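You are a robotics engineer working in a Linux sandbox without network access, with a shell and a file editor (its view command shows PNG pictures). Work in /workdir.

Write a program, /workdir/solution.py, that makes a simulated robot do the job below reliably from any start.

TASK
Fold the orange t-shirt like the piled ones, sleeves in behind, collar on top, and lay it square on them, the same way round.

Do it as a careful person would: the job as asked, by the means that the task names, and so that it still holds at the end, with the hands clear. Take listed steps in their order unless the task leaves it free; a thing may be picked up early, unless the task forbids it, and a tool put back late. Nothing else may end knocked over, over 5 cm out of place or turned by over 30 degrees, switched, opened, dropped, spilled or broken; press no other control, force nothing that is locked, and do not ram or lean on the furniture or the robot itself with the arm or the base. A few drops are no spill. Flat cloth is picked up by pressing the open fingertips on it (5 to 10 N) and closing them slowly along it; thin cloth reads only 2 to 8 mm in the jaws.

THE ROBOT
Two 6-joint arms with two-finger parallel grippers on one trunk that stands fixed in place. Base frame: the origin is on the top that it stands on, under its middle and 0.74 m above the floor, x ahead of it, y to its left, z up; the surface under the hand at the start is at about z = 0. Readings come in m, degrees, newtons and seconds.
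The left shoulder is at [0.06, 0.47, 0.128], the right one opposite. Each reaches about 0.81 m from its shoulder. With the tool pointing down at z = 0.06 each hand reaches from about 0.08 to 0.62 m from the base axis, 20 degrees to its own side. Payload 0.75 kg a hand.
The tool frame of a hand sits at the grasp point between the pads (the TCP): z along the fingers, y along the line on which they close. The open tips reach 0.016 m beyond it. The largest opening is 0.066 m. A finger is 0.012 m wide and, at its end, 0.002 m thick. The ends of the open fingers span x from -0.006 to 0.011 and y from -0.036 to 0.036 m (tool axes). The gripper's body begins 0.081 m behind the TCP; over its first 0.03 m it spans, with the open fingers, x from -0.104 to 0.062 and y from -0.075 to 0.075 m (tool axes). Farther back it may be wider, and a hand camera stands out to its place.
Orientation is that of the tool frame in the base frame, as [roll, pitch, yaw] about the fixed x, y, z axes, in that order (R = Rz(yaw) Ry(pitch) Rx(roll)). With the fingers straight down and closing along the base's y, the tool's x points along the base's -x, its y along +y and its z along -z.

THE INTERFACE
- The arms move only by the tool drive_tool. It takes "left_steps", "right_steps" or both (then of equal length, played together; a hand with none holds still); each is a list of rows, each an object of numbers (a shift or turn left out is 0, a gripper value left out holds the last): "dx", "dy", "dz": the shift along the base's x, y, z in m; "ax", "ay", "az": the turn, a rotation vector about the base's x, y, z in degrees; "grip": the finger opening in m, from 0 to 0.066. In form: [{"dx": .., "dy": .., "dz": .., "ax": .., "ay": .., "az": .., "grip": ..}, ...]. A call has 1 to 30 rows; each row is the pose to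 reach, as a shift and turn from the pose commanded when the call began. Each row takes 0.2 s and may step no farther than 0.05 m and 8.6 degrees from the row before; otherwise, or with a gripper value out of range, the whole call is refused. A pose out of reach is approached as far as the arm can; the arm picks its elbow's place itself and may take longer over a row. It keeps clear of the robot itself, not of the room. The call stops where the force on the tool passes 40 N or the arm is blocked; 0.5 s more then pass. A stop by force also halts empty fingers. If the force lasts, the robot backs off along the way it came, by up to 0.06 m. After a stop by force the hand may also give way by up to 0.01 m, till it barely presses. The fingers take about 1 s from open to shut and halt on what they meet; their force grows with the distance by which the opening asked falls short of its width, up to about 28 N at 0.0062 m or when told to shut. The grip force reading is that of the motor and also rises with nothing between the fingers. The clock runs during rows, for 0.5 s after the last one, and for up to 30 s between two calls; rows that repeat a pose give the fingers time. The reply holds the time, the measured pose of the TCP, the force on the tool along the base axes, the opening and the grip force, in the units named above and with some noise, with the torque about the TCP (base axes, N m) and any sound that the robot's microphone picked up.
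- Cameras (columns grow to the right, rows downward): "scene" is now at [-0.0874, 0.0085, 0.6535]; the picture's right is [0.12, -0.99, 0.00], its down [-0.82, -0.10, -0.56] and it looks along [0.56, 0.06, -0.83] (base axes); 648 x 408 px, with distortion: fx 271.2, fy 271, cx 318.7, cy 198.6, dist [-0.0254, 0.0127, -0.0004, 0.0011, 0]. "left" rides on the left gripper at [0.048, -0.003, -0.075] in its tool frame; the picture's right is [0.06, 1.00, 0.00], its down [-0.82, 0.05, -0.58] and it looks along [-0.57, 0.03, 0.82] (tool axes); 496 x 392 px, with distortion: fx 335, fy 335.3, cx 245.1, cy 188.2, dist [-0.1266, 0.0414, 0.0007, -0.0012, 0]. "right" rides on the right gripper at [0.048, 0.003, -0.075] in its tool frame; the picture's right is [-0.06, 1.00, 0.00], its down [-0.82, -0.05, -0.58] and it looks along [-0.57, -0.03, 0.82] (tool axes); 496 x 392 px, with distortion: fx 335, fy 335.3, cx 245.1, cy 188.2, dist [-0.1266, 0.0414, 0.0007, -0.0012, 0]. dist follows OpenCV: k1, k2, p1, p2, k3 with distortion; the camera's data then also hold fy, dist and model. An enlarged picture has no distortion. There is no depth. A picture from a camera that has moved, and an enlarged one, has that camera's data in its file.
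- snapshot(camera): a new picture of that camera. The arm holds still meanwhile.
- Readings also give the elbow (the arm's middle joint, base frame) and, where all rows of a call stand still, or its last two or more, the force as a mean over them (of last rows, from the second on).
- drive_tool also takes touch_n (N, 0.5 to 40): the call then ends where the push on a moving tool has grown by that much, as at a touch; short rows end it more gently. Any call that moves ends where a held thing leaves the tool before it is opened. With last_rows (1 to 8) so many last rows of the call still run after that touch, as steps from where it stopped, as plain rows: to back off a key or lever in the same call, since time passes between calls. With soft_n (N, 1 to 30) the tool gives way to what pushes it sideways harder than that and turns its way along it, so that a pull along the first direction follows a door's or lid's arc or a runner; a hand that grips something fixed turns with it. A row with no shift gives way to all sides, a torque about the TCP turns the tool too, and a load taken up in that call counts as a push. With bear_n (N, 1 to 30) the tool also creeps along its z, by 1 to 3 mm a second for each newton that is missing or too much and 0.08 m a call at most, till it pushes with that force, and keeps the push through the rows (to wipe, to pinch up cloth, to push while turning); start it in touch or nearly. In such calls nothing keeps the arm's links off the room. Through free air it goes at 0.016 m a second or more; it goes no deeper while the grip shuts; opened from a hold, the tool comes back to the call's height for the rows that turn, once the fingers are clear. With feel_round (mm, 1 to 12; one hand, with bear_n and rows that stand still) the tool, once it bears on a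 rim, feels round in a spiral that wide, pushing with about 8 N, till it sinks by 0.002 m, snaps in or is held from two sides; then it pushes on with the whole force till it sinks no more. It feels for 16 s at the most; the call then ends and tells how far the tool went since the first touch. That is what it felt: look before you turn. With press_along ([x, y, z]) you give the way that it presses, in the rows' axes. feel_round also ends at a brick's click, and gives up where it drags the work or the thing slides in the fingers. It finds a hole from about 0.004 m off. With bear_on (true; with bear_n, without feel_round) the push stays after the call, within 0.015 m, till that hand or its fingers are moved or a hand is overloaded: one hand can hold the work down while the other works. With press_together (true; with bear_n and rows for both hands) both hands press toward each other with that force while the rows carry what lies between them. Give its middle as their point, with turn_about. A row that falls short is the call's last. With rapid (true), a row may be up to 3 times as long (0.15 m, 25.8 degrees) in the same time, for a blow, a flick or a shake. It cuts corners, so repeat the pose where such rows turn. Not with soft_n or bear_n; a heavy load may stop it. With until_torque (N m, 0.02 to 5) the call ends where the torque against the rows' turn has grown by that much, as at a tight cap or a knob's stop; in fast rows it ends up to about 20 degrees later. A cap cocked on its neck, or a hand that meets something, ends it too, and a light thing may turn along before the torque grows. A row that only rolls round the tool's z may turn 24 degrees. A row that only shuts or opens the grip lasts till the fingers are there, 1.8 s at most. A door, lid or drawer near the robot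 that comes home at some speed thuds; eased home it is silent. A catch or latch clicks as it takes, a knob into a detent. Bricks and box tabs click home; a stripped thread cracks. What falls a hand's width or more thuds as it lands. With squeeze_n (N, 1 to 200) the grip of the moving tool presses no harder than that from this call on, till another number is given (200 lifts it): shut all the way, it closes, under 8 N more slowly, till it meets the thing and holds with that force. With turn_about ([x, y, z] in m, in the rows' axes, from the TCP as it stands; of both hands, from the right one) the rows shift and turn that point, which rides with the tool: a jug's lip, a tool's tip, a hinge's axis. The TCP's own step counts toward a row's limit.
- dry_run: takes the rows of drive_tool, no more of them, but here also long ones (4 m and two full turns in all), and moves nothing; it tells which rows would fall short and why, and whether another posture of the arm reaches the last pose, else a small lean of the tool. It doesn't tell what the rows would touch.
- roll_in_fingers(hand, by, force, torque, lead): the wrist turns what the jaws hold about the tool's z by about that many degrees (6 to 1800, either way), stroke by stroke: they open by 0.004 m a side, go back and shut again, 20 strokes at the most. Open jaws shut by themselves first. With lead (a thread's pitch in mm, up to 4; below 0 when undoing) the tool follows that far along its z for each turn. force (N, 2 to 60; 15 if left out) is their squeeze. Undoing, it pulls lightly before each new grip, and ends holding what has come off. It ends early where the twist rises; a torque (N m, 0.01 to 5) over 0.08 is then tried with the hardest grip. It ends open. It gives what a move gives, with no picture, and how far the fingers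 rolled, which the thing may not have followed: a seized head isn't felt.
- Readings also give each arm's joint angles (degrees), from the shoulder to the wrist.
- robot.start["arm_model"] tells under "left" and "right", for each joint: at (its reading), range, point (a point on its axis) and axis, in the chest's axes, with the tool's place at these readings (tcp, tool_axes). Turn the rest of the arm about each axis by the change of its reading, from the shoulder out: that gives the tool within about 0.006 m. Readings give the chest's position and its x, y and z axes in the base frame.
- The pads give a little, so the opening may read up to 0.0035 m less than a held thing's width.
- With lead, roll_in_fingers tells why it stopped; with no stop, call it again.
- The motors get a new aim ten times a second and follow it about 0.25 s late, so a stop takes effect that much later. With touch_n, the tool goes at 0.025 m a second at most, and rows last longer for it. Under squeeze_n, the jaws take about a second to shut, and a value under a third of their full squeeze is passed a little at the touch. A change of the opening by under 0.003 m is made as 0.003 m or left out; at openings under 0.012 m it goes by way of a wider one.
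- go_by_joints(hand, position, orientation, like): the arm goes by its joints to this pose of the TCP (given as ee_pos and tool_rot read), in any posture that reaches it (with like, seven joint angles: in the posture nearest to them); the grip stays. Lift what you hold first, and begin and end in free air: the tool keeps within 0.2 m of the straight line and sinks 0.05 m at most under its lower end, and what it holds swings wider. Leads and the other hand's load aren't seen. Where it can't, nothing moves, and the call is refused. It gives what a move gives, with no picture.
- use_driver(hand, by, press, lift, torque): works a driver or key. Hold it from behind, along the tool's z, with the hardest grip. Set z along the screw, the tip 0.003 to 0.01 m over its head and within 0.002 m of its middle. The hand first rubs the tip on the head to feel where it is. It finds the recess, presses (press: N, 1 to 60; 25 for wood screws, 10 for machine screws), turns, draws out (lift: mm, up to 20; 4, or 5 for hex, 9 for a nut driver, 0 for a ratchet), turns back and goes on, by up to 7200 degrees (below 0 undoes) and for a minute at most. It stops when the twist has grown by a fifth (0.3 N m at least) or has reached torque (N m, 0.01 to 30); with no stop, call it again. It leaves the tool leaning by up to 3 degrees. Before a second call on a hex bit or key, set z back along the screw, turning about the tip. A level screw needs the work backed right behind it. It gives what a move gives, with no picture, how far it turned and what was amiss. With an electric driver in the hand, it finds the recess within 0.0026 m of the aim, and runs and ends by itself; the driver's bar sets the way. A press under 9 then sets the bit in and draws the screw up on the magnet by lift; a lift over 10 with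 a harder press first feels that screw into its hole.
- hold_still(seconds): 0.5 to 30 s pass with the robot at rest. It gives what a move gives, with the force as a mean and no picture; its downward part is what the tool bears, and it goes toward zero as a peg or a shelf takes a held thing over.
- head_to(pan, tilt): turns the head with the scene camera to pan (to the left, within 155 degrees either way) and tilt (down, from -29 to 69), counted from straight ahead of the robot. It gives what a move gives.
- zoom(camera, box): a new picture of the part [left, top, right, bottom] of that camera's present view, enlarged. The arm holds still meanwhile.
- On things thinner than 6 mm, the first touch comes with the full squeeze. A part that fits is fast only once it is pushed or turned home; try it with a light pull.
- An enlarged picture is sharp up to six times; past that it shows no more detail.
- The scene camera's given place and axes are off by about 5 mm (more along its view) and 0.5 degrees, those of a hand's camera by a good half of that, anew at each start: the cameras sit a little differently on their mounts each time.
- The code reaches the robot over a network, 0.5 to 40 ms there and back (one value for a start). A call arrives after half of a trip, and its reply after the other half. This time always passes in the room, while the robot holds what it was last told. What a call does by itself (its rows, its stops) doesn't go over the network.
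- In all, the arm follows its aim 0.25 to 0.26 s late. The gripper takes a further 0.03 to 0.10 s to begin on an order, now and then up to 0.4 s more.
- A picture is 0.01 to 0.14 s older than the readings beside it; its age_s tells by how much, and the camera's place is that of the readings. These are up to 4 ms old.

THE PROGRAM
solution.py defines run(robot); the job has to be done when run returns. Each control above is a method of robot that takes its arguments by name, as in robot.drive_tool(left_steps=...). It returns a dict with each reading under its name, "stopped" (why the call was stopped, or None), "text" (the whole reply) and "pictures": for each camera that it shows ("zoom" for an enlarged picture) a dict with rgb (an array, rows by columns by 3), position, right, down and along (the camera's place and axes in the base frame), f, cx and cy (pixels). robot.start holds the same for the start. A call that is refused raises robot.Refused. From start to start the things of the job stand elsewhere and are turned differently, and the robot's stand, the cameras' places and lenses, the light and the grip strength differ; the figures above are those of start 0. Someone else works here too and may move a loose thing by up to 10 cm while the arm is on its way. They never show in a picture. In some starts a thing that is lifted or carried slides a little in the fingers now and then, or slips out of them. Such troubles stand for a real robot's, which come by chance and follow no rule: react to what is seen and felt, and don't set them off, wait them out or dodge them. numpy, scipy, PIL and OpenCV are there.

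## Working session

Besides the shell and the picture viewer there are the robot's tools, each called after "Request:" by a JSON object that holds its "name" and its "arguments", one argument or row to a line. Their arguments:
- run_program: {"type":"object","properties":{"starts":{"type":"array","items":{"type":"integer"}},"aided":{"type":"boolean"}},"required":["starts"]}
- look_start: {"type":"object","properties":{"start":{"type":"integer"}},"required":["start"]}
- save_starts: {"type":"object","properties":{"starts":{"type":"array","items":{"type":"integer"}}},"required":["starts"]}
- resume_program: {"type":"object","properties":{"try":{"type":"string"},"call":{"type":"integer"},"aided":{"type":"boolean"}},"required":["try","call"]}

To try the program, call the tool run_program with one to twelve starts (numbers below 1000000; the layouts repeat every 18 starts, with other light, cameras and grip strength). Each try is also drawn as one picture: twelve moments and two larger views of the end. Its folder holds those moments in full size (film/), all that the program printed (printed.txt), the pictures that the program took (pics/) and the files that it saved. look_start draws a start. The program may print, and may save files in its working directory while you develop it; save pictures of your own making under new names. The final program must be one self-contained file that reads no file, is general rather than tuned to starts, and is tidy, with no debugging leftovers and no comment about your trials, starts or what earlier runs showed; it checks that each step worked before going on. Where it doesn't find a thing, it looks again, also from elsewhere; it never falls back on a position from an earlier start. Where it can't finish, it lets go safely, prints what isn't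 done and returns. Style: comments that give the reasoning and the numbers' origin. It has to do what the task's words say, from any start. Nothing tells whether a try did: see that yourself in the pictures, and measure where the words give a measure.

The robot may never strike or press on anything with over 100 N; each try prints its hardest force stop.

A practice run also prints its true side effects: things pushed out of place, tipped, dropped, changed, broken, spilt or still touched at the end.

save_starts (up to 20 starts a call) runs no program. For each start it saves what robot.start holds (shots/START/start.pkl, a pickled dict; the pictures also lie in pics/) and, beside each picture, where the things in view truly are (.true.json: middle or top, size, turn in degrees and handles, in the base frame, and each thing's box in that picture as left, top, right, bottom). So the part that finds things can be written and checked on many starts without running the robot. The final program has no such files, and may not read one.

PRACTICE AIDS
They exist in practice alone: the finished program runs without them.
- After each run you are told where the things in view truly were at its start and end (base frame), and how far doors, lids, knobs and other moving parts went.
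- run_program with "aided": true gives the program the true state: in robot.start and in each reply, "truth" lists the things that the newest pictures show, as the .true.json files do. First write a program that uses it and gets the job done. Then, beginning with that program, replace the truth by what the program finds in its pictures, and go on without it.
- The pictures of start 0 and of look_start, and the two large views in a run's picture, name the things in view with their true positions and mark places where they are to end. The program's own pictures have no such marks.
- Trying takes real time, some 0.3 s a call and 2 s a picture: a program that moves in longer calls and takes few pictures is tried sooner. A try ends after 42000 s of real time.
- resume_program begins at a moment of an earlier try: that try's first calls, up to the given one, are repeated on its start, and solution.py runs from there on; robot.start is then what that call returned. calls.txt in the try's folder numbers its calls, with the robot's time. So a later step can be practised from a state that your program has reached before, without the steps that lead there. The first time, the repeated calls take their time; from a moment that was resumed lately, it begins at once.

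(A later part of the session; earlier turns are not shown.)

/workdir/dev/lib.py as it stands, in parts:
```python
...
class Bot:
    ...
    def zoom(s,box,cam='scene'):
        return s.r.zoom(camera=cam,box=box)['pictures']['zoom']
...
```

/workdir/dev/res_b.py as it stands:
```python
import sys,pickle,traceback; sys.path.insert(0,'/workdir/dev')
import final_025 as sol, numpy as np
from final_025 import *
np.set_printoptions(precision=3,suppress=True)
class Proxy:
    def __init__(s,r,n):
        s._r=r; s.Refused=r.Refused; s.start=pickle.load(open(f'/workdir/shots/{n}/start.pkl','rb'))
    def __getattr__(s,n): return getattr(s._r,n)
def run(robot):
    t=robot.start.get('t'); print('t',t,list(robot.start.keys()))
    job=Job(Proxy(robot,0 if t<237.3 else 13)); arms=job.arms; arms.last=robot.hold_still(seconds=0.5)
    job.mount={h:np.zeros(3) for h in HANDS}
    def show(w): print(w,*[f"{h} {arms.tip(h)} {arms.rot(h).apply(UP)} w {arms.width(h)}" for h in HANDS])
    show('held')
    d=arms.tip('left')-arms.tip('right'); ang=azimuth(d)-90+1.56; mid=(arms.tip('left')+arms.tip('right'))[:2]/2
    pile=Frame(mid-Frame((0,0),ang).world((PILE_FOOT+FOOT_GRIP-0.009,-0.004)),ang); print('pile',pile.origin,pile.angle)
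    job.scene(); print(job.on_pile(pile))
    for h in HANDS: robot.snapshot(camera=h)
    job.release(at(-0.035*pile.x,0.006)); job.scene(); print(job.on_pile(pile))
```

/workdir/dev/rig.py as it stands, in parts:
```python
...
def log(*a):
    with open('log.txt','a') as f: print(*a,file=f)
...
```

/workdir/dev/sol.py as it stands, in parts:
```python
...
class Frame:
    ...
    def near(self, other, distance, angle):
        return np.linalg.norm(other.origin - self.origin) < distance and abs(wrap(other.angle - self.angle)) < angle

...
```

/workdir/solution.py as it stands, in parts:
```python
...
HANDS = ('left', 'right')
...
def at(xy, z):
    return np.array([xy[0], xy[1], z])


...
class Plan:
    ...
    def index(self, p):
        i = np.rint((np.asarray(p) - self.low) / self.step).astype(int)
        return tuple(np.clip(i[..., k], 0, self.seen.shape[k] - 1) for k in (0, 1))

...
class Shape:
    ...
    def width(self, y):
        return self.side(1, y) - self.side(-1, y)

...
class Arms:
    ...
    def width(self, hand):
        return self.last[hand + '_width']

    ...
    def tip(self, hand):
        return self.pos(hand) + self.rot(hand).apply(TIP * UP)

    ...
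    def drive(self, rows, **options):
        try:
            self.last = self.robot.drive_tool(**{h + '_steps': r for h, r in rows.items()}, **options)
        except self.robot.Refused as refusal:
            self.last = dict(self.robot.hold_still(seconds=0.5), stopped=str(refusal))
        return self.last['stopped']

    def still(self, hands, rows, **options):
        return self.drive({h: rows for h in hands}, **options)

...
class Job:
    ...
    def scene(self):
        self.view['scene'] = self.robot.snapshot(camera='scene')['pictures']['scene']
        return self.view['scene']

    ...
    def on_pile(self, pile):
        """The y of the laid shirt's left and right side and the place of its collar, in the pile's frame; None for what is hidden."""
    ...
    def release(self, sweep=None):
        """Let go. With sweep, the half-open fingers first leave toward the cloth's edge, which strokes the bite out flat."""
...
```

View /workdir/view/a.png

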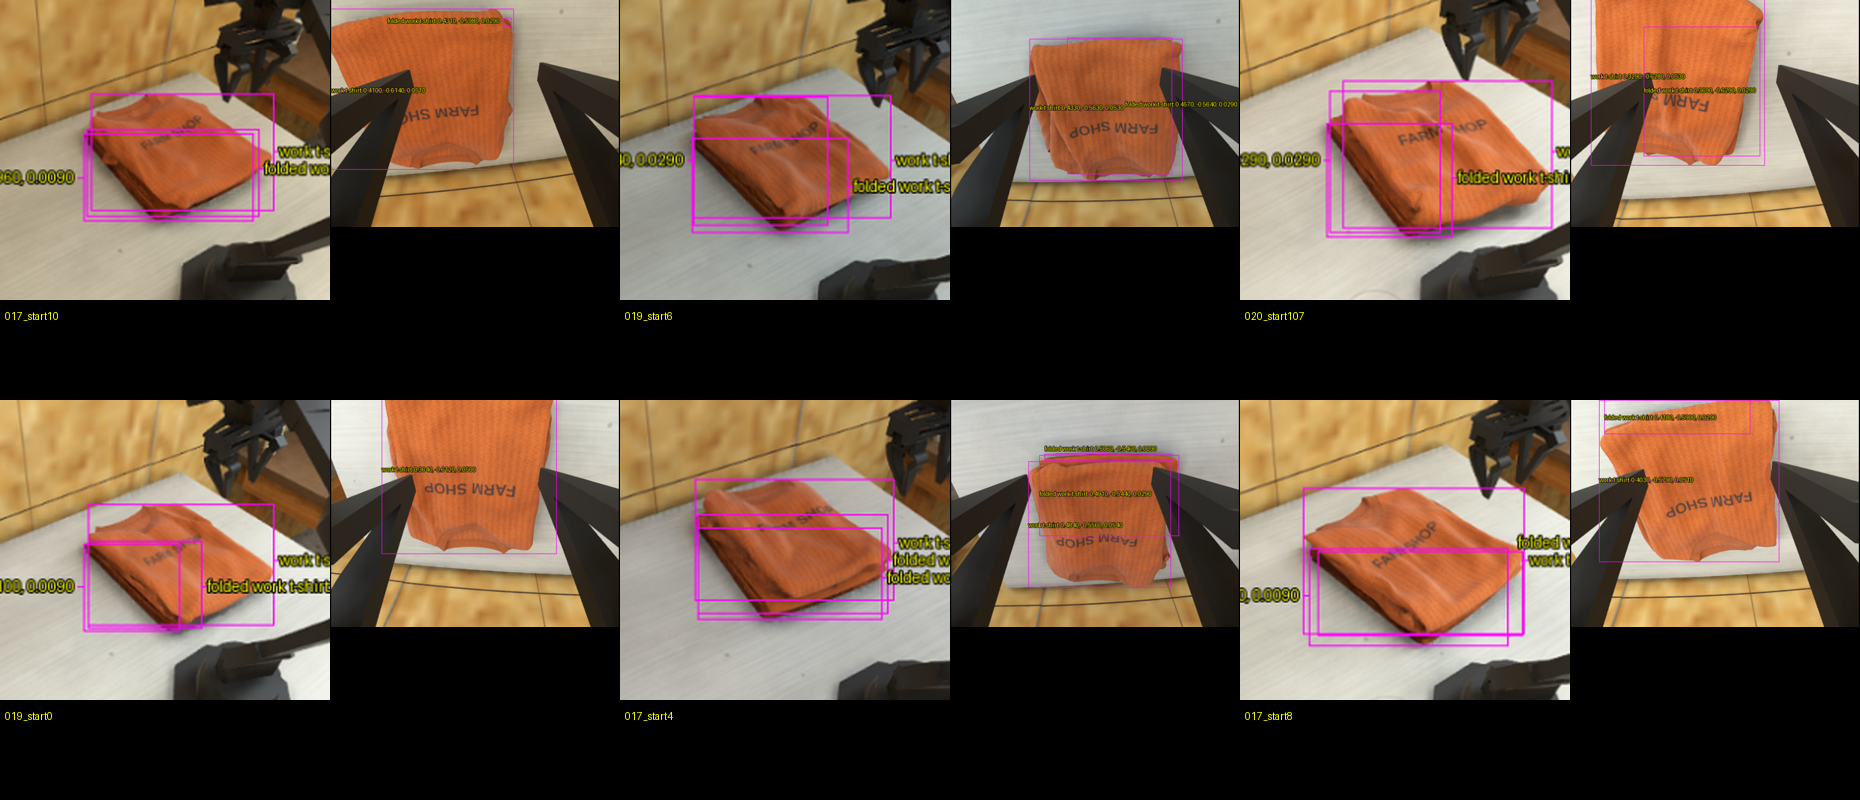

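View /workdir/runs/026_start144/pics/219_zoom.png

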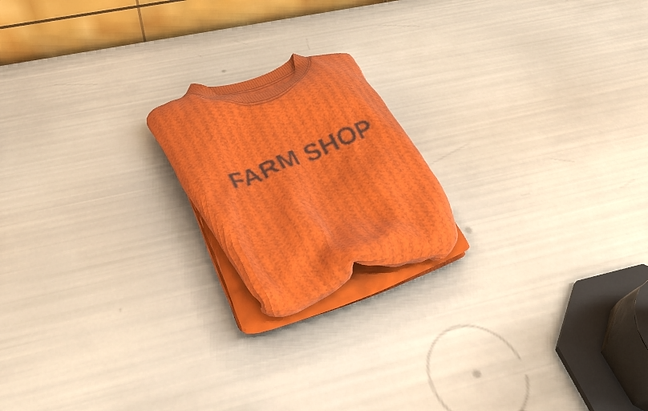

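```bash
cd /workdir && python - <<'E'
s=open('dev/res_b.py').read()
s=s[:s.index("    job.scene(); print(job.on_pile(pile))")]
s=s.replace("print('t',t,list(robot.start.keys()))","print('t',t)")
s+='''    job.scene()
    def st(w): print(w,'span %.4f'%np.linalg.norm(arms.tip('left')-arms.tip('right')),*[f"{h} F {np.array(arms.last[h+'_wrist_force'])} along {np.array(arms.last[h+'_wrist_force'])[:2]@pile.y:.1f} w {arms.width(h)}" for h in HANDS])
    st('0')
    for k in range(4):
        row=lambda s: [dict(zip(('dx','dy'),map(float,s*0.006*pile.y)))]*3
        print(arms.drive({'left':row(1),'right':row(-1)})); st(k+1)
        if k in (1,3): job.on_pile(pile)
    job.release(at(-0.035*pile.x,0.006)); print(job.on_pile(pile))
'''
open('dev/res_c.py','w').write(s)
E
cp dev/res_c.py solution.py; python -m py_compile solution.py
```

```text
(no output)
```

Request:
{"name": "resume_program", "arguments": {
  "try": "025_start139",
  "call": 178
}}

```text
start 139: the program ran to its end; ended at 251 s after 13 calls; force stops 0; side effects: work pile was pushed out of place; picture: runs/028_start139/film.png
truly, at the start (base frame, m): work t-shirt middle [0.364, -0.03, 0.007], its own corners (two of the hem, then the upper outer ends) [[0.559, 0.093, 0.002], [0.259, -0.304, 0.002], [0.257, -0.358, 0.008], [0.627, 0.25, 0.018]], the middle of its top edge [0.328, 0.017, 0.01], 46% lying open
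truly, at the end (base frame, m): work t-shirt middle [0.385, -0.162, 0.052], its own corners (two of the hem, then the upper outer ends) [[0.496, -0.099, 0.066], [0.53, -0.276, 0.04], [0.528, -0.264, 0.054], [0.419, -0.135, 0.045]], the middle of its top edge [0.544, -0.113, 0.041], 30% lying open
t 238.6
held left [ 0.241 -0.099  0.061] [ 0.334 -0.299 -0.894] w 0.0059 right [ 0.269 -0.292  0.06 ] [ 0.121  0.617 -0.777] w 0.0027
pile [ 0.407 -0.165] 9.959146046352783
0 span 0.1957 left F [ 1.4 -0.5  4. ] along -0.7 w 0.0059 right F [1.7 0.9 0.7] along 0.6 w 0.0027
None
1 span 0.2020 left F [ 3.6 -6.6  7. ] along -7.1 w 0.006 right F [ 2.9  3.6 -0.5] along 3.0 w 0.0027
None
2 span 0.2095 left F [  3.9 -10.    4.6] along -10.5 w 0.0059 right F [-0.1  6.5 -0.3] along 6.4 w 0.0028
None
3 span 0.2167 left F [  4.5 -14.    3.6] along -14.6 w 0.0059 right F [0.1 8.9 0.9] along 8.7 w 0.0028
None
4 span 0.2224 left F [  4.6 -17.    3.6] along -17.5 w 0.0057 right F [-0.2 13.6 -0.1] along 13.4 w 0.0028
(np.float64(0.15999999999999992), np.float64(-0.16399999999999992), array([0.154, 0.03 ]))
```

Request:
{"name": "resume_program", "arguments": {
  "try": "025_start144",
  "call": 176
}}

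```text
start 144: the program ran to its end; ended at 249 s after 13 calls; force stops 0; side effects: work pile was pushed out of place; picture: runs/029_start144/film.png
truly, at the start (base frame, m): work t-shirt middle [0.305, 0.002, 0.007], its own corners (two of the hem, then the upper outer ends) [[0.471, 0.162, 0.002], [0.259, -0.288, 0.002], [0.268, -0.342, 0.008], [0.506, 0.33, 0.018]], the middle of its top edge [0.261, 0.04, 0.01], 46% lying open; folded work t-shirt middle [0.38, -0.591, 0.029], turned -99.0 degrees
truly, at the end (base frame, m): work t-shirt middle [0.351, -0.168, 0.055], its own corners (two of the hem, then the upper outer ends) [[0.494, -0.057, 0.053], [0.481, -0.236, 0.065], [0.403, -0.217, 0.056], [0.434, -0.149, 0.048]], the middle of its top edge [0.518, -0.141, 0.041], 28% lying open
t 236.1
held left [ 0.215 -0.108  0.068] [ 0.305 -0.277 -0.911] w 0.0042 right [ 0.23  -0.273  0.062] [ 0.175  0.608 -0.774] w 0.0049
pile [ 0.376 -0.168] 6.861632131669635
0 span 0.1660 left F [ 0.6 -0.9  2.3] along -1.0 w 0.0042 right F [ 3.4 -0.4  4. ] along -0.8 w 0.0049
None
1 span 0.1740 left F [ 1.9 -4.2  3.9] along -4.4 w 0.0042 right F [2.7 2.  3.9] along 1.7 w 0.0049
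None
2 span 0.1848 left F [ 1.7 -6.3  2.5] along -6.5 w 0.0042 right F [2.5 3.9 3.2] along 3.6 w 0.0046
None
3 span 0.1952 left F [ 1.9 -7.9  1.5] along -8.1 w 0.0042 right F [2.9 5.7 1.9] along 5.3 w 0.0046
None
4 span 0.2044 left F [  2.1 -10.    1.4] along -10.2 w 0.0042 right F [1.9 8.  2.9] along 7.7 w 0.0046
(np.float64(0.1529999999999999), np.float64(-0.1379999999999999), array([0.152, 0.01 ]))
```

```bash
cd /workdir; cp dev/final.py solution.py; python - <<'E'
import glob,cv2,numpy as np
rows=[]
for r in ('028_start139','029_start144'):
    fs=sorted(glob.glob(f'runs/{r}/pics/*zoom.png'))
    rows.append(np.hstack([cv2.resize(cv2.imread(f),(620,400)) for f in fs[-3:]]))
cv2.imwrite('view/a.png',np.vstack(rows))
E
```

```text
(no output)
```

View /workdir/view/a.png

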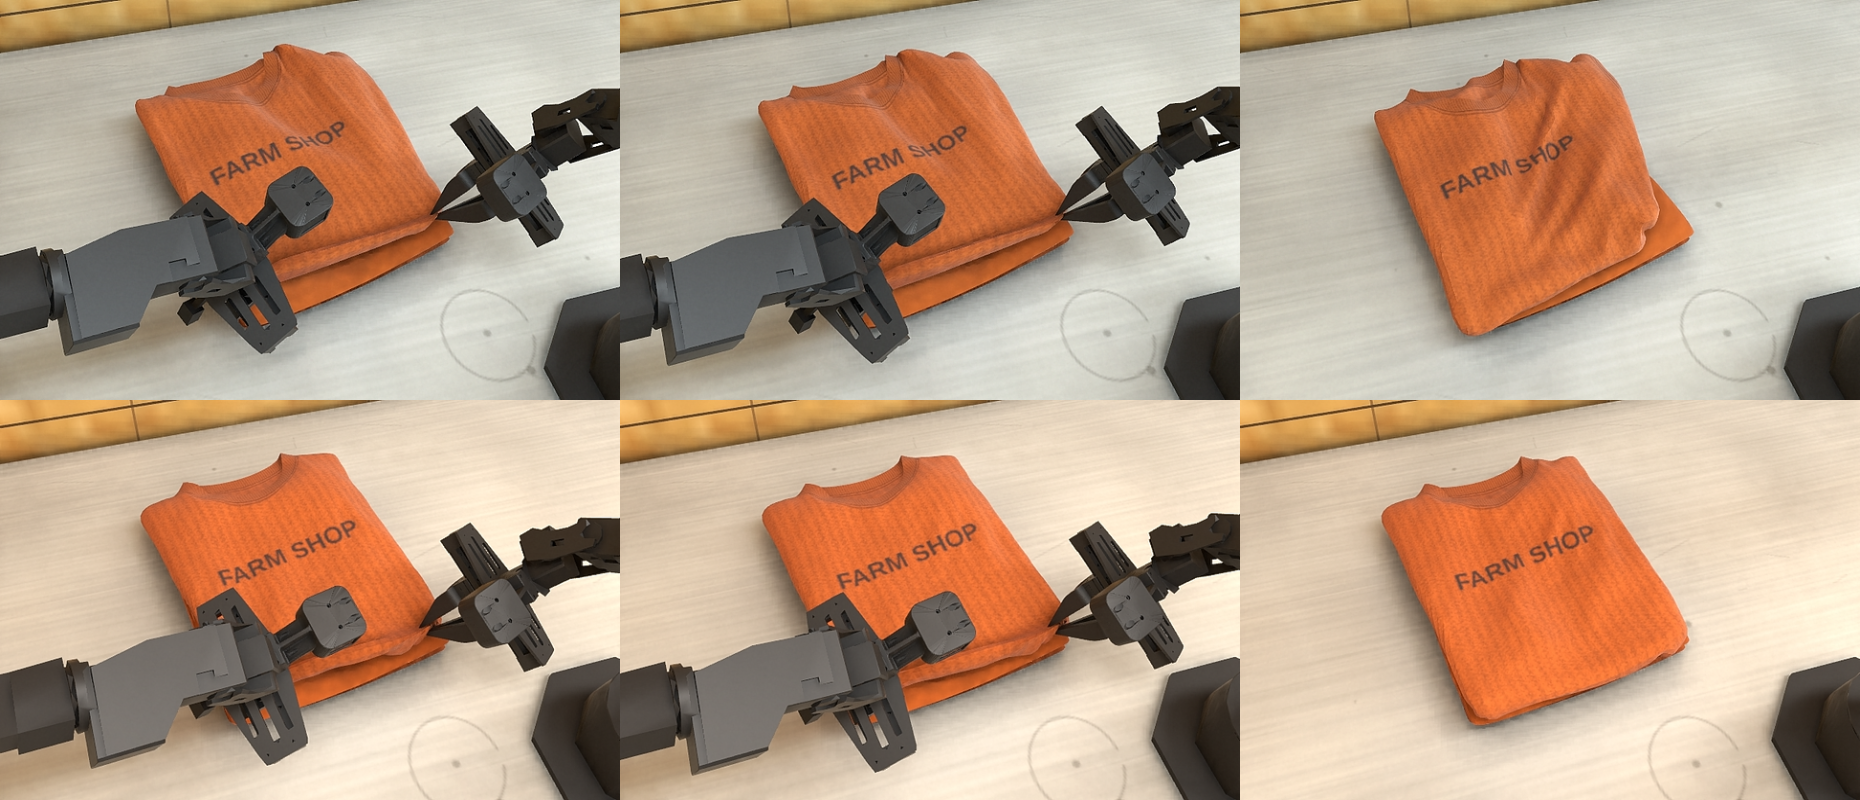

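```bash
cd /workdir && cat > dev/bite2.py <<'E'
import glob,re,numpy as np,sys
rows=[]
for r in sorted(glob.glob('/workdir/runs/01[789]_*')+glob.glob('/workdir/runs/020_*')):
    try: L=open(r+'/log.txt').read().split('\n')
    except: continue
    k=[i for i,l in enumerate(L) if l.startswith('  lean')]
    if not k: continue
    k=k[-1]; s=[i for i,l in enumerate(L[:k]) if l.startswith('Shape')][-1]
    R=[l for l in L[s:k] if re.search(r'L \[.*R \[',l)]
    def P(l): return np.array([x.split() for x in re.findall(r'[LR] \[([^\]]*)\]',l)],float)
    ang=np.radians(float(re.findall(r'\], (-?[\d.]+)\)',L[s])[0])); out=np.array([np.sin(ang),-np.cos(ang)])
    w=[float(x) for x in re.findall(r'w ([\d.]+)/',R[-1])]; F=[float(x) for x in re.findall(r'Fz (-?[\d.]+)',R[-2])]; F2=[float(x) for x in re.findall(r'Fz (-?[\d.]+)',R[-1])]
    d=(P(R[-1])-P(R[-2]))
    for j,h in enumerate(('left','right')):
        aim=[l for l in L[s:k] if l.startswith('  aim '+h)][-1]; far=[l for l in L[s:k] if l.startswith('  far '+h)][-1]
        rows.append((w[j],r.split('/')[-1],h,round(d[j,:2]@out),int(d[j,2]),int(P(R[-2])[j,2]),F[j],F2[j],aim[6:],far[6:],len(R)))
for x in sorted(rows): print(*x)
E
python dev/bite2.py; grep -n "margin" dev/sol_020.py | head -8; cat dev/wrap_020.py | head -30
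```

```text
3.4 019_start6 right -2 -3 19 9.7 7.0 right near -0.003 tilt 1.7 along None right None 0.016 6
4.1 017_start10 left 0 -2 20 9.8 8.2 left near -0.004 tilt 2.3 along None left None 0.005 8
5.0 019_start0 right -3 0 20 9.8 8.5 right near -0.007 tilt 4.0 along None right None 0.03 7
5.0 020_start107 left -4 -1 22 4.9 9.3 left near 0.002 tilt -1.1 along 0.06 left 0.036 0.001 8
5.2 017_start4 left 0 -1 23 12.6 9.3 left near None tilt 0.0 along None left None 0.009 6
5.4 017_start8 left 1 1 20 7.3 6.9 left near -0.0 tilt 0.0 along None left 0.055 0.007 6
5.6 017_start0 right -4 0 20 9.2 7.4 right near -0.008 tilt 4.6 along 0.024 right 0.031 0.029 6
5.9 020_start108 right -5 1 21 9.9 9.4 right near -0.005 tilt 2.9 along 0.045 right 0.046 0.04 6
6.0 019_start13 right -1 0 16 8.2 8.1 right near -0.005 tilt 2.9 along None right None 0.029 8
6.1 017_start33 left 0 0 25 12.4 8.7 left near 0.009 tilt -5.2 along None left None -0.019 6
6.1 017_start6 left 1 1 25 7.0 9.1 left near -0.002 tilt 1.1 along 0.059 left 0.0385 0.005 6
6.1 017_start6 right -3 1 21 4.3 7.0 right near 0.001 tilt -0.6 along 0.047 right 0.073 0.019 6
6.1 019_start0 left 0 1 23 8.7 11.9 left near -0.001 tilt 0.6 along None left None 0.001 7
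6.2 017_start45 right -3 1 25 9.1 10.0 right near 0.003 tilt -1.7 along 0.076 right 0.071 -0.016 7
6.3 019_start15 right -3 2 24 10.7 7.8 right near -0.002 tilt 1.1 along None right None 0.001 6
6.3 020_start102 left 0 1 24 10.9 8.6 left near 0.004 tilt -2.3 along 0.058 left 0.03 -0.02 6
6.4 019_start2 left -1 3 20 11.8 11.6 left near -0.002 tilt 1.1 along None left None 0.002 6
6.4 020_start106 left 1 2 26 9.1 8.1 left near -0.005 tilt 2.9 along 0.062 left 0.022 0.01 7
6.5 017_start14 left 1 1 20 5.8 8.8 left near -0.002 tilt 1.1 along 0.039 left 0.018 -0.001 7
6.5 020_start103 right -3 1 17 7.3 8.5 right near -0.004 tilt 2.3 along 0.034 right 0.035 0.02 6
6.6 019_start9 left 1 0 18 6.9 8.9 left near -0.007 tilt 4.0 along None left None 0.018 7
6.7 017_start12 left -2 1 24 7.2 9.7 left near 0.004 tilt -2.3 along 0.06 left 0.058 0.003 7
6.7 020_start110 left 3 4 20 3.9 8.6 left near -0.0 tilt 0.0 along 0.046 left 0.047 -0.008 6
6.8 019_start11 left 0 3 19 7.2 7.3 left near -0.001 tilt 0.6 along None left None 0.008 7
6.8 019_start13 left 1 1 22 7.9 9.0 left near 0.006 tilt -3.4 along None left None -0.005 8
6.8 019_start6 left -1 3 22 9.6 7.7 left near -0.001 tilt 0.6 along None left None 0.001 6
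6.8 019_start9 right -3 1 25 8.4 9.0 right near 0.002 tilt -1.1 along None right None -0.009 7
6.9 019_start3 left 0 1 24 5.2 6.7 left near 0.002 tilt -1.1 along None left None 0.003 6
7.0 017_start12 right -2 -1 19 10.4 6.1 right near -0.001 tilt 0.6 along 0.066 right 0.044 0.001 7
7.0 017_start4 right -7 3 25 6.8 9.9 right near -0.001 tilt 0.6 along 0.061 right 0.066 0.01 6
7.0 020_start101 left 1 4 19 7.7 9.3 left near -0.004 tilt 2.3 along 0.033 left 0.036 0.012 6
7.0 020_start101 right -4 -1 25 12.6 6.9 right near -0.002 tilt 1.1 along 0.044 right 0.039 -0.0 6
7.0 020_start106 right -2 1 23 7.6 7.6 right near 0.002 tilt -1.1 along 0.061 right 0.067 0.009 7
7.1 020_start100 right -3 0 23 7.2 8.3 right near 0.002 tilt -1.1 along 0.055 right 0.03 -0.006 7
7.2 017_start14 right -4 1 26 7.8 7.6 right near 0.001 tilt -0.6 along 0.052 right 0.055 -0.008 7
7.2 017_start17 right -5 2 33 6.7 6.6 right near 0.006 tilt -3.4 along 0.062 right 0.066 -0.022 7
7.2 017_start2 right -6 0 19 8.1 7.5 right near -0.003 tilt 1.7 along 0.044 right 0.039 0.007 6
7.2 019_start2 right -1 -2 20 9.9 8.2 right near -0.002 tilt 1.1 along None right None 0.006 6
7.3 019_start12 left -1 2 24 9.1 9.8 left near 0.004 tilt -2.3 along None left None -0.0 6
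7.4 019_start16 left 0 2 22 6.6 6.8 left near -0.002 tilt 1.1 along None left None -0.009 6
7.4 019_start16 right -4 1 22 8.9 8.2 right near -0.0 tilt 0.0 along None right None -0.004 6
7.4 020_start105 right -2 2 24 8.9 8.8 right near -0.0 tilt 0.0 along 0.051 right 0.057 0.005 7
7.4 020_start111 right -1 -1 29 8.7 9.1 right near 0.004 tilt -2.3 along 0.058 right 0.052 -0.015 7
7.5 017_start45 left 1 2 18 8.5 8.5 left near -0.008 tilt 4.6 along None left 0.052 0.016 7
7.5 020_start109 left 2 1 22 6.5 9.2 left near 0.002 tilt -1.1 along 0.055 left 0.03 -0.0 6
7.5 020_start109 right -5 2 23 12.6 7.5 right near -0.0 tilt 0.0 along 0.066 right 0.064 0.002 6
7.6 019_start5 right -2 -1 23 6.9 7.7 right near -0.003 tilt 1.7 along None right None -0.0 8
7.6 020_start103 left 0 -1 23 12.5 11.3 left near 0.003 tilt -1.7 along 0.04 left 0.04 -0.013 6
7.6 020_start104 left 1 1 21 8.2 7.4 left near -0.002 tilt 1.1 along 0.044 left 0.031 0.002 7
7.7 017_start0 left 0 1 22 6.3 6.8 left near -0.002 tilt 1.1 along 0.034 left -0.003 -0.002 6
7.7 019_start11 right -1 1 24 8.0 8.1 right near -0.001 tilt 0.6 along None right None -0.002 7
7.7 019_start7 left -1 1 21 8.8 7.7 left near 0.002 tilt -1.1 along None left None -0.004 7
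7.7 020_start100 left 1 2 20 10.5 9.1 left near -0.005 tilt 2.9 along 0.047 left 0.03 0.012 7
7.8 017_start2 left 0 4 20 10.5 10.5 left near -0.001 tilt 0.6 along None left None 0.002 6
7.8 019_start5 left -1 2 20 10.2 6.9 left near -0.001 tilt 0.6 along None left None -0.003 8
7.8 020_start105 left -1 0 24 9.0 9.4 left near 0.008 tilt -4.6 along 0.043 left 0.014 -0.011 7
7.8 020_start107 right 0 -3 35 5.8 8.4 right near 0.012 tilt -6.9 along 0.067 right 0.05 -0.024 8
7.8 020_start108 left 2 2 23 7.4 8.8 left near -0.002 tilt 1.1 along 0.06 left 0.042 0.007 6
8.0 017_start8 right -6 0 20 9.5 8.2 right near -0.003 tilt 1.7 along 0.07 right 0.066 0.022 6
8.0 019_start15 left 0 2 23 10.5 10.9 left near 0.006 tilt -3.4 along None left None -0.013 6
8.0 020_start102 right -4 -1 19 10.4 9.0 right near -0.003 tilt 1.7 along 0.045 right 0.041 -0.013 6
8.1 017_start1 left 2 2 21 5.8 8.3 left near -0.0 tilt 0.0 along 0.047 left 0.021 -0.012 6
8.1 017_start1 right -4 0 23 8.8 8.8 right near 0.001 tilt -0.6 along 0.043 right 0.039 -0.014 6
8.1 019_start12 right -2 -2 20 9.8 7.1 right near -0.002 tilt 1.1 along None right None 0.002 6
8.3 019_start3 right -4 0 29 7.7 10.2 right near 0.007 tilt -4.0 along None right None -0.022 6
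8.4 017_start10 right -3 0 23 7.2 7.3 right near 0.001 tilt -0.6 along 0.091 right 0.082 -0.013 8
8.4 020_start110 right -5 0 20 7.0 9.0 right near -0.003 tilt 1.7 along 0.06 right 0.042 -0.001 6
8.5 020_start111 left -1 0 24 9.7 8.2 left near 0.002 tilt -1.1 along 0.056 left 0.036 -0.0 7
8.7 017_start17 left 0 2 22 9.0 8.9 left near 0.002 tilt -1.1 along 0.061 left 0.039 -0.003 7
8.7 020_start104 right -3 2 26 6.4 7.2 right near 0.003 tilt -1.7 along 0.04 right 0.044 -0.013 7
8.8 019_start7 right -2 -1 23 8.0 8.3 right near -0.003 tilt 1.7 along None right None 0.005 7
9.7 017_start33 right -1 1 24 7.4 9.9 right near -0.001 tilt 0.6 along 0.044 right 0.056 -0.0 6
32:         strip=0.276, stretch=0.01, flare=12, askew=10, pinch=0.635, taper=0.0, lead=0.008, margin=0.05, relay=0.011)
451:    out points off the cloth there; near a corner, end points to the other edge, which is kept margin away. The inner finger lands
455:    def __init__(self, point, out, wish, end=None, margin=0.018, deep=0.026, tilt=None, inset=0.04, exact=False, dark=DARK):
457:        self.margin, self.deep, self.tilt, self.inset, self.exact = margin, deep, P['thin_tilt'] if tilt is None else tilt, inset, exact
594:        probe = lambda g: g.point - (0.0 if g.end is None else max(0.0, 0.03 - g.margin) * g.end)
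597:        corner = lambda g: g.point + max(0.0, g.margin - 0.03) * (0.0 if g.end is None else g.end)
605:            along = None if g.end is None else plan.edge(g.point - g.inset * g.out, g.end, 0.08 - g.margin, 0.06 + g.margin, dark=g.dark)
606:            if along is not None and abs(along - g.margin) > 0.012:
import sys; sys.path.insert(0,'/workdir/dev')
import rig, sol_020 as sol, traceback, numpy as np
V={100+i:dict(lead=(0.0,0.01,0.02)[i%3],taper=(0.0,0.02)[i%2],margin=(0.045,0.057)[i//6]) for i in range(12)}
def run(robot):
    n=rig.start_no(); sol.note=rig.log; sol.P.update(V.get(n,{})); rig.log(V.get(n,{}))
    spy=rig.Spy2(robot)
    try: sol.run(spy)
    except Exception: rig.log(traceback.format_exc())
    spy.snapshot(camera='scene')
```

```bash
cd /workdir && sed -n 232,266p runs/020_start100/log.txt | cut -c1-420; echo; sed -n '/  lean/,/PLACED/p' runs/019_start6/log.txt | cut -c1-300; grep -A3 PLACED runs/019_start6/log.txt | cut -c1-400; grep "^V=" dev/wrap_01[79].py
```

```text
186   [scene]
pile Frame([ 0.421 -0.147], 11.5) 1.0 top Frame([ 0.409 -0.143], 10.7) []
187 place.carry            t=237.0 (5776s) L [538 -16 380] Fz -2.3 w 6.8/16 | R [ 575 -212  405] Fz -3.5 w 6.5/24 
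188   [scene]
189 place.carry            t=241.5 (6027s) L [264 -67 129] Fz 0.3 w 6.8/15 | R [ 305 -282  121] Fz -0.1 w 6.5/25 
190   [left]
191   [right]
  foot {'left': array([-0.004, -0.004, -0.004]), 'right': array([-0.006, -0.006, -0.007, -0.007, -0.007, -0.008])}
192 place.carry            t=242.9 (6163s) L [242 -73  75] Fz 2.3 w 6.8/16 | R [ 277 -283   74] Fz 0.6 w 6.5/25 
193   [scene]
  on pile [np.float64(0.15099999999999994), np.float64(-0.13599999999999993)] [0.167 0.014]
  RELAY 0.012000000000000007
194 place.carry            t=248.2 (6519s) L [543 -22 353] Fz -1.8 w 6.5/15 | R [ 591 -215  361] Fz 0.2 w 6.5/25 
195 place.carry            t=249.9 (6614s) L [550 -31 375] Fz -1.2 w 6.5/16 | R [ 587 -229  393] Fz 1.8 w 6.5/24 
196   [scene]
197 place.carry            t=254.7 (6915s) L [261 -70 135] Fz 1.0 w 6.5/15 | R [ 294 -292  129] Fz -0.2 w 6.5/24 
198   [left]
199   [right]
  foot {'left': array([-0.003, -0.003, -0.004]), 'right': array([-0.004, -0.005, -0.005, -0.006, -0.006])}
200 place.carry            t=256.1 (7044s) L [244 -79  79] Fz 1.2 w 6.5/15 | R [ 276 -292   74] Fz 1.3 w 6.5/24 
201   [scene]
  on pile [np.float64(0.13899999999999993), np.float64(-0.14999999999999994)] [ 0.1585 -0.01  ]
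202   [left]
203   [right]
204 place.release          t=257.2 (7145s) L [245 -77  76] Fz 0.3 w 19.5/0 | R [ 276 -294   72] Fz 2.1 w 20.5/0 
205 place.release          t=258.2 (7243s) L [210 -82  76] Fz -0.6 w 19.5/0 | R [ 246 -303   77] Fz -0.8 w 20.5/0 
206 place.release          t=259.1 (7322s) L [212 -82 122] Fz -0.9 w 34.7/0 | R [ 240 -304  131] Fz -1.2 w 35.3/0 
207 release.park           t=262.8 (7332s) L [239 557 324] Fz -1.7 w 34.7/0 | R [ 243 -558  303] Fz -0.6 w 35.3/0 
208   [scene]
  on pile [np.float64(0.13899999999999993), np.float64(-0.14899999999999994)] [ 0.1565 -0.006 ]
210   [scene]
PLACED pile Frame([ 0.41  -0.143], 11.1) []
   top_z 0.083 neck [0.164, -0.023] corners [[0.161, 0.122], [-0.175, 0.121], [-0.183, -0.147], [0.145, -0.158]] own [[0.122, 0.018], [0.101, -0.101], [0.045, -0.067], [0.02, 0.05]]
211   [zoom]
212 placed.placed          t=267.2 (7347s) R [ 429 -345  314] Fz -3.1 w 66.0/0 

  lean {'left': np.float64(4.7815493632661985), 'right': np.float64(24.492013903374012)} 0.22325413578296224
218 place.carry            t=264.7 (7406s) L [451 188 372] Fz 1.2 w 5.3/23 | R [216 125 349] Fz -1.8 w 3.4/33 
220   [scene]
pile Frame([ 0.403 -0.164], 9.3) 0.98 top Frame([ 0.337 -0.162], 13.4) []
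221 place.carry            t=270.8 (7636s) L [520 -15 380] Fz -2.3 w 4.9/22 | R [ 566 -265  406] Fz -3.6 w 3.4/33 
222   [scene]
223 place.carry            t=275.4 (7865s) L [250 -55 117] Fz 0.0 w 4.9/22 | R [ 287 -306  119] Fz -0.1 w 3.4/34 
224   [left]
225   [right]
  foot {'left': array([-0.   , -0.001, -0.001, -0.002, -0.003, -0.005]), 'right': array([-0.014, -0.015, -0.015, -0.015, -0.016, -0.017])}
226 place.carry            t=276.6 (7939s) L [225 -62  81] Fz 1.4 w 4.9/21 | R [ 265 -310   75] Fz 5.0 w 3.4/33 
227   [scene]
228   [left]
229   [right]
230 place.release          t=277.7 (7990s) L [222 -62  78] Fz 1.4 w 19.8/0 | R [ 263 -310   73] Fz 2.7 w 19.4/0 
231 place.release          t=278.6 (8025s) L [185 -67  77] Fz -0.5 w 19.8/0 | R [ 229 -315   76] Fz 0.3 w 19.4/0 
232 place.release          t=279.7 (8066s) L [186 -66 126] Fz -1.1 w 35.0/0 | R [ 223 -315  131] Fz -2.1 w 34.6/0 
233 release.park           t=283.6 (8079s) L [239 556 319] Fz -1.7 w 35.0/0 | R [ 243 -557  302] Fz -1.7 w 34.6/0 
235   [scene]
PLACED pile Frame([ 0.395 -0.16 ], 9.0) []
PLACED pile Frame([ 0.395 -0.16 ], 9.0) []
   top_z 0.082 neck [0.155, 0.001] corners [[0.157, 0.118], [-0.169, 0.133], [-0.202, -0.116], [0.094, -0.181]] own [[0.129, 0.085], [0.085, -0.186], [0.072, -0.059], [0.031, 0.055]]
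236   [zoom]
237 placed.placed          t=287.9 (8092s) R [ 406 -364  315] Fz -1.5 w 65.4/0 
dev/wrap_017.py:V={33:dict(margin=0.06),
dev/wrap_019.py:V={0:dict(**C),
```

```bash
cd /workdir && cat > dev/bite3.py <<'E'
import glob,re,numpy as np,sys,ast
np.set_printoptions(precision=2,suppress=True,linewidth=160)
rows=[]
for r in sorted(glob.glob('/workdir/runs/01[789]_*')+glob.glob('/workdir/runs/020_*')):
    try: L=open(r+'/log.txt').read().split('\n')
    except: continue
    k=[i for i,l in enumerate(L) if l.startswith('  lean')]
    if not k: continue
    k=k[-1]; s=[i for i,l in enumerate(L[:k]) if l.startswith('Shape')][-1]
    R=[l for l in L[s:k] if re.search(r'L \[.*R \[',l)]
    w=[float(x) for x in re.findall(r'w ([\d.]+)/',R[-1])]
    far=[];near=[]
    for h in ('left','right'):
        a=[l for l in L[s:k] if l.startswith('  aim '+h)][-1].split()[3]; f=[l for l in L[s:k] if l.startswith('  far '+h)][-1].split()[-1]
        far.append(0 if f=='None' else float(f)*1000); near.append(0 if a=='None' else float(a)*1000)
    t=[l for l in L[k:] if l.startswith('   top_z')]
    if not t: continue
    neck=ast.literal_eval(re.findall(r'neck (\[.*?\])',t[0])[0]); C=np.array(ast.literal_eval(re.findall(r'corners (\[\[.*?\]\])',t[0])[0]))
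    relay=any('RELAY' in l for l in L[k:]); on=[l for l in L[k:] if l.startswith('  on pile')]
    y=neck[1]*1000+(5 if '020_' in r else 0)
    if relay:
        v=[float(x) for x in re.findall(r'-?\d+\.\d+',on[0].replace('float64',''))]; y=1000*(0.6*(v[0]+v[1]))+5
    foot=C[C[:,0]<0]; foot=foot[np.argsort(-foot[:,1])]
    rows.append([y,neck[0]*1000,*w,*far,*near]); print(r.split('/')[-1].ljust(13),np.array(rows[-1]),relay,foot[:,0])
A=np.array(rows)
print('y, neckx, wL wR farL farR nearL nearR'); print(np.corrcoef(A.T))
for cols in ([2,3],[4,5],[6,7],[2,3,4,5]):
    X=np.c_[A[:,cols],np.ones(len(A))]; c=np.linalg.lstsq(X,A[:,0],rcond=None)[0]; print(cols,c,(X@c-A[:,0]).std(),A[:,0].std())
E
python dev/bite3.py
```

```text
017_start0    [-13.  139.    7.7   5.6  -2.   29.   -2.   -8. ] False [-0.19 -0.2 ]
017_start1    [ 37.  150.    8.1   8.1 -12.  -14.   -0.    1. ] False [-0.2  -0.18]
017_start10   [  7.  156.    4.1   8.4   5.  -13.   -4.    1. ] False [-0.21 -0.18]
017_start12   [ 18.  151.    6.7   7.    3.    1.    4.   -1. ] False [-0.18 -0.16]
017_start14   [ 18.  153.    6.5   7.2  -1.   -8.   -2.    1. ] False [-0.19 -0.18]
017_start17   [ 22.  164.    8.7   7.2  -3.  -22.    2.    6. ] False [-0.18 -0.18]
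017_start2    [  0.  163.    7.8   7.2   2.    7.   -1.   -3. ] False [-0.18 -0.17]
017_start33   [ -3.  137.    6.1   9.7 -19.   -0.    9.   -1. ] False [-0.2  -0.19]
017_start4    [-20.  162.    5.2   7.    9.   10.    0.   -1. ] False [-0.18 -0.17]
017_start45   [  0.  161.    7.5   6.2  16.  -16.   -8.    3. ] False [-0.16 -0.17]
017_start6    [ 38.  152.    6.1   6.1   5.   19.   -2.    1. ] False [-0.17 -0.17]
017_start8    [ 27.  167.    5.4   8.    7.   22.   -0.   -3. ] False [-0.17 -0.16]
019_start0    [  7.  153.    6.1   5.    1.   30.   -1.   -7. ] False [-0.19 -0.2 ]
019_start11   [ 14.  160.    6.8   7.7   8.   -2.   -1.   -1. ] False [-0.18 -0.17]
019_start12   [ 33.  167.    7.3   8.1  -0.    2.    4.   -2. ] False [-0.18 -0.18]
019_start13   [  2.  168.    6.8   6.   -5.   29.    6.   -5. ] False [-0.18 -0.18]
019_start15   [ 17.  161.    8.    6.3 -13.    1.    6.   -2. ] False [-0.18 -0.17]
019_start16   [ -5.  154.    7.4   7.4  -9.   -4.   -2.   -0. ] False [-0.19 -0.2 ]
019_start2    [ 33.  160.    6.4   7.2   2.    6.   -2.   -2. ] False [-0.17 -0.16]
019_start3    [  3.  154.    6.9   8.3   3.  -22.    2.    7. ] False [-0.19 -0.19]
019_start5    [ 13.  162.    7.8   7.6  -3.   -0.   -1.   -3. ] False [-0.18 -0.18]
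019_start6    [  1.  155.    6.8   3.4   1.   16.   -1.   -3. ] False [-0.17 -0.2 ]
019_start7    [  2.  152.    7.7   8.8  -4.    5.    2.   -3. ] False [-0.18 -0.18]
019_start9    [-17.  150.    6.6   6.8  18.   -9.   -7.    2. ] False [-0.19 -0.18]
020_start100  [ 14.  164.    7.7   7.1  12.   -6.   -5.    2. ] True [-0.17 -0.18]
020_start101  [  7. 134.   7.   7.  12.  -0.  -4.  -2.] False [-0.17 -0.21]
020_start102  [ 24.  165.    6.3   8.  -20.  -13.    4.   -3. ] False [-0.18 -0.17]
020_start103  [ 31.  143.    7.6   6.5 -13.   20.    3.   -4. ] False [-0.2  -0.18]
020_start104  [ -3.  176.    7.6   8.7   2.  -13.   -2.    3. ] False [-0.16 -0.18]
020_start105  [ 21.  151.    7.8   7.4 -11.    5.    8.   -0. ] False [-0.2  -0.19]
020_start106  [  1.  144.    6.4   7.   10.    9.   -5.    2. ] False [-0.2  -0.19]
020_start107  [-32.  133.    5.    7.8   1.  -24.    2.   12. ] False [-0.2  -0.22]
020_start108  [ 21.8 171.    7.8   5.9   7.   40.   -2.   -5. ] True [-0.17 -0.17]
020_start109  [  1.  149.    7.5   7.5  -0.    2.    2.   -0. ] False [-0.19 -0.2 ]
020_start110  [ 13.  170.    6.7   8.4  -8.   -1.   -0.   -3. ] False [-0.17 -0.17]
020_start111  [ 21.8 169.    8.5   7.4  -0.  -15.    2.    4. ] True [-0.17 -0.18]
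y, neckx, wL wR farL farR nearL nearR
[[ 1.    0.33  0.28  0.03 -0.26  0.13  0.19 -0.23]
 [ 0.33  1.    0.23  0.04  0.06  0.02 -0.03 -0.12]
 [ 0.28  0.23  1.   -0.11 -0.2  -0.04  0.11 -0.08]
 [ 0.03  0.04 -0.11  1.   -0.26 -0.54  0.26  0.34]
 [-0.26  0.06 -0.2  -0.26  1.    0.02 -0.76  0.22]
 [ 0.13  0.02 -0.04 -0.54  0.02  1.    0.06 -0.79]
 [ 0.19 -0.03  0.11  0.26 -0.76  0.06  1.   -0.09]
 [-0.23 -0.12 -0.08  0.34  0.22 -0.79 -0.09  1.  ]]
[2, 3] [  4.69   0.88 -29.1 ] 15.475144024343905 16.15778965906744
[4, 5] [-0.48  0.14  9.6 ] 15.454424031333097 16.15778965906744
[6, 7] [ 0.71 -0.88  9.35] 15.505179452688703 16.15778965906744
[2, 3, 4, 5] [  4.37   1.85  -0.32   0.22 -34.3 ] 14.875901254450607 16.15778965906744
```

```bash
cd /workdir && python - <<'E'
s=open('dev/res_c.py').read()
s=s[:s.index("    for k in range(4):")]
s+='''    for h,sg in (('left',1),('left',1),('right',-1)):
        print(arms.still([h],[{}]*6,bear_n=1.5,press_along=[float(v) for v in at(sg*pile.y,0)])); st(h); show('  ')
    print(arms.last['text'][:600])
    job.on_pile(pile)
'''
open('dev/res_d.py','w').write(s)
E
cp dev/res_d.py solution.py; python -m py_compile solution.py
```

```text
(no output)
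```

Request:
{"name": "resume_program", "arguments": {
  "try": "025_start144",
  "call": 176
}}

```text
start 144: the program ran to its end; ended at 242 s after 6 calls; force stops 0; side effects: work pile was pushed out of place; work tee is still touched; picture: runs/030_start144/film.png
truly, at the start (base frame, m): work t-shirt middle [0.305, 0.002, 0.007], its own corners (two of the hem, then the upper outer ends) [[0.471, 0.162, 0.002], [0.259, -0.288, 0.002], [0.268, -0.342, 0.008], [0.506, 0.33, 0.018]], the middle of its top edge [0.261, 0.04, 0.01], 46% lying open; folded work t-shirt middle [0.38, -0.591, 0.029], turned -99.0 degrees
truly, at the end (base frame, m): work t-shirt middle [0.357, -0.17, 0.056], its own corners (two of the hem, then the upper outer ends) [[0.495, -0.055, 0.054], [0.487, -0.236, 0.064], [0.41, -0.218, 0.056], [0.443, -0.149, 0.055]], the middle of its top edge [0.525, -0.14, 0.041], 26% lying open; folded work t-shirt middle [0.373, -0.163, 0.029], turned -82.0 degrees; folded work t-shirt middle [0.389, -0.159, 0.009], turned -84.0 degrees
t 236.1
held left [ 0.215 -0.108  0.068] [ 0.305 -0.277 -0.911] w 0.0042 right [ 0.23  -0.273  0.062] [ 0.175  0.608 -0.774] w 0.0049
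pile [ 0.376 -0.168] 6.861632131669635
0 span 0.1660 left F [ 0.6 -0.9  2.3] along -1.0 w 0.0042 right F [ 3.4 -0.4  4. ] along -0.8 w 0.0049
None
left span 0.1693 left F [ 1.4 -3.8  4.3] along -3.9 w 0.0042 right F [4.  0.1 3.2] along -0.4 w 0.0049
   left [ 0.213 -0.105  0.059] [ 0.301 -0.271 -0.914] w 0.0042 right [ 0.23  -0.273  0.062] [ 0.175  0.608 -0.774] w 0.0049
None
left span 0.1725 left F [ 1.2 -4.6  4.7] along -4.7 w 0.0042 right F [3.3 0.  4. ] along -0.4 w 0.0049
   left [ 0.212 -0.102  0.058] [ 0.299 -0.271 -0.915] w 0.0042 right [ 0.23  -0.273  0.062] [ 0.175  0.608 -0.774] w 0.0049
None
right span 0.1744 left F [ 1.6 -4.5  4. ] along -4.7 w 0.0042 right F [2.8 2.6 2.2] along 2.2 w 0.0049
   left [ 0.212 -0.101  0.059] [ 0.299 -0.271 -0.915] w 0.0042 right [ 0.23  -0.275  0.062] [ 0.175  0.61  -0.773] w 0.0049
t: 242.3
left_ee_pos: [0.2071, -0.0971, 0.0732]
left_tool_rot: [166.1, 19.5, 101.2]
left_wrist_force: [1.6, -4.5, 4.0]
left_mean force: [1.51, -5.07, 3.42]
left_wrist_torque: [0.06, -0.07, -0.01]
left_width: 0.0042
left_gripper_force: 33.2
left_joint angles: [80.3, 37.5, 0.0, 66.7, -17.1, 57.9, 10.8]
left_elbow: [0.0991, 0.243, 0.3299]
right_ee_pos: [0.2272, -0.2846, 0.0741]
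right_tool_rot: [-153.3, 30.1, -60.9]
right_wrist_force: [2.8, 2.6, 2.2]
right_mean force: [2.75, 1.73, 2.8]
right_wrist_torque: [0.05, -0.18, -0.1]
right_width: 0.0049
right_gripper_force: 33.1
right_joint angles: [25.8,
```

Request:
{"name": "resume_program", "arguments": {
  "try": "025_start139",
  "call": 178
}}

```text
start 139: the program ran to its end; ended at 245 s after 6 calls; force stops 0; side effects: work pile was pushed out of place; work tee is still touched; picture: runs/031_start139/film.png
truly, at the start (base frame, m): work t-shirt middle [0.364, -0.03, 0.007], its own corners (two of the hem, then the upper outer ends) [[0.559, 0.093, 0.002], [0.259, -0.304, 0.002], [0.257, -0.358, 0.008], [0.627, 0.25, 0.018]], the middle of its top edge [0.328, 0.017, 0.01], 46% lying open
truly, at the end (base frame, m): work t-shirt middle [0.398, -0.17, 0.053], its own corners (two of the hem, then the upper outer ends) [[0.51, -0.105, 0.057], [0.546, -0.272, 0.039], [0.544, -0.26, 0.056], [0.431, -0.135, 0.044]], the middle of its top edge [0.565, -0.114, 0.041], 30% lying open; folded work t-shirt middle [0.398, -0.161, 0.029], turned -77.0 degrees; folded work t-shirt middle [0.412, -0.16, 0.009], turned -78.0 degrees
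t 238.6
held left [ 0.241 -0.099  0.061] [ 0.334 -0.299 -0.894] w 0.0059 right [ 0.269 -0.292  0.06 ] [ 0.121  0.617 -0.777] w 0.0027
pile [ 0.407 -0.165] 9.959146046352783
0 span 0.1957 left F [ 1.4 -0.5  4. ] along -0.7 w 0.0059 right F [1.7 0.9 0.7] along 0.6 w 0.0027
None
left span 0.1963 left F [ 2.6 -4.   7.4] along -4.4 w 0.006 right F [2.6 0.7 0.8] along 0.2 w 0.0027
   left [ 0.239 -0.098  0.058] [ 0.333 -0.299 -0.894] w 0.006 right [ 0.269 -0.292  0.06 ] [ 0.121  0.617 -0.777] w 0.0027
None
left span 0.1975 left F [ 1.8 -6.6  5.3] along -6.8 w 0.006 right F [3.2 2.1 0.9] along 1.5 w 0.0027
   left [ 0.239 -0.097  0.057] [ 0.333 -0.3   -0.894] w 0.006 right [ 0.269 -0.292  0.06 ] [ 0.122  0.617 -0.777] w 0.0027
None
right span 0.1977 left F [ 2.2 -5.5  6.7] along -5.8 w 0.006 right F [ 2.1  3.1 -0.1] along 2.7 w 0.0027
   left [ 0.239 -0.097  0.057] [ 0.332 -0.301 -0.894] w 0.006 right [ 0.269 -0.293  0.06 ] [ 0.122  0.617 -0.778] w 0.0027
t: 244.8
left_ee_pos: [0.2334, -0.0923, 0.0715]
left_tool_rot: [165.9, 22.8, 104.9]
left_wrist_force: [2.2, -5.5, 6.7]
left_mean force: [2.17, -5.18, 6.62]
left_wrist_torque: [0.1, -0.11, 0.0]
left_width: 0.006
left_gripper_force: 33.6
left_joint angles: [78.0, 36.3, 0.0, 70.0, -19.2, 53.2, 14.5]
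left_elbow: [0.1071, 0.249, 0.334]
right_ee_pos: [0.2667, -0.3024, 0.0721]
right_tool_rot: [-154.0, 30.1, -57.0]
right_wrist_force: [2.1, 3.1, -0.1]
right_mean force: [2.12, 1.94, 0.22]
right_wrist_torque: [0.02, -0.06, -0.05]
right_width: 0.0027
right_gripper_force: 33.1
right_joint angles: [13.7, -1
```

```bash
cd /workdir; cp dev/final.py solution.py
```

```text
(no output)
```

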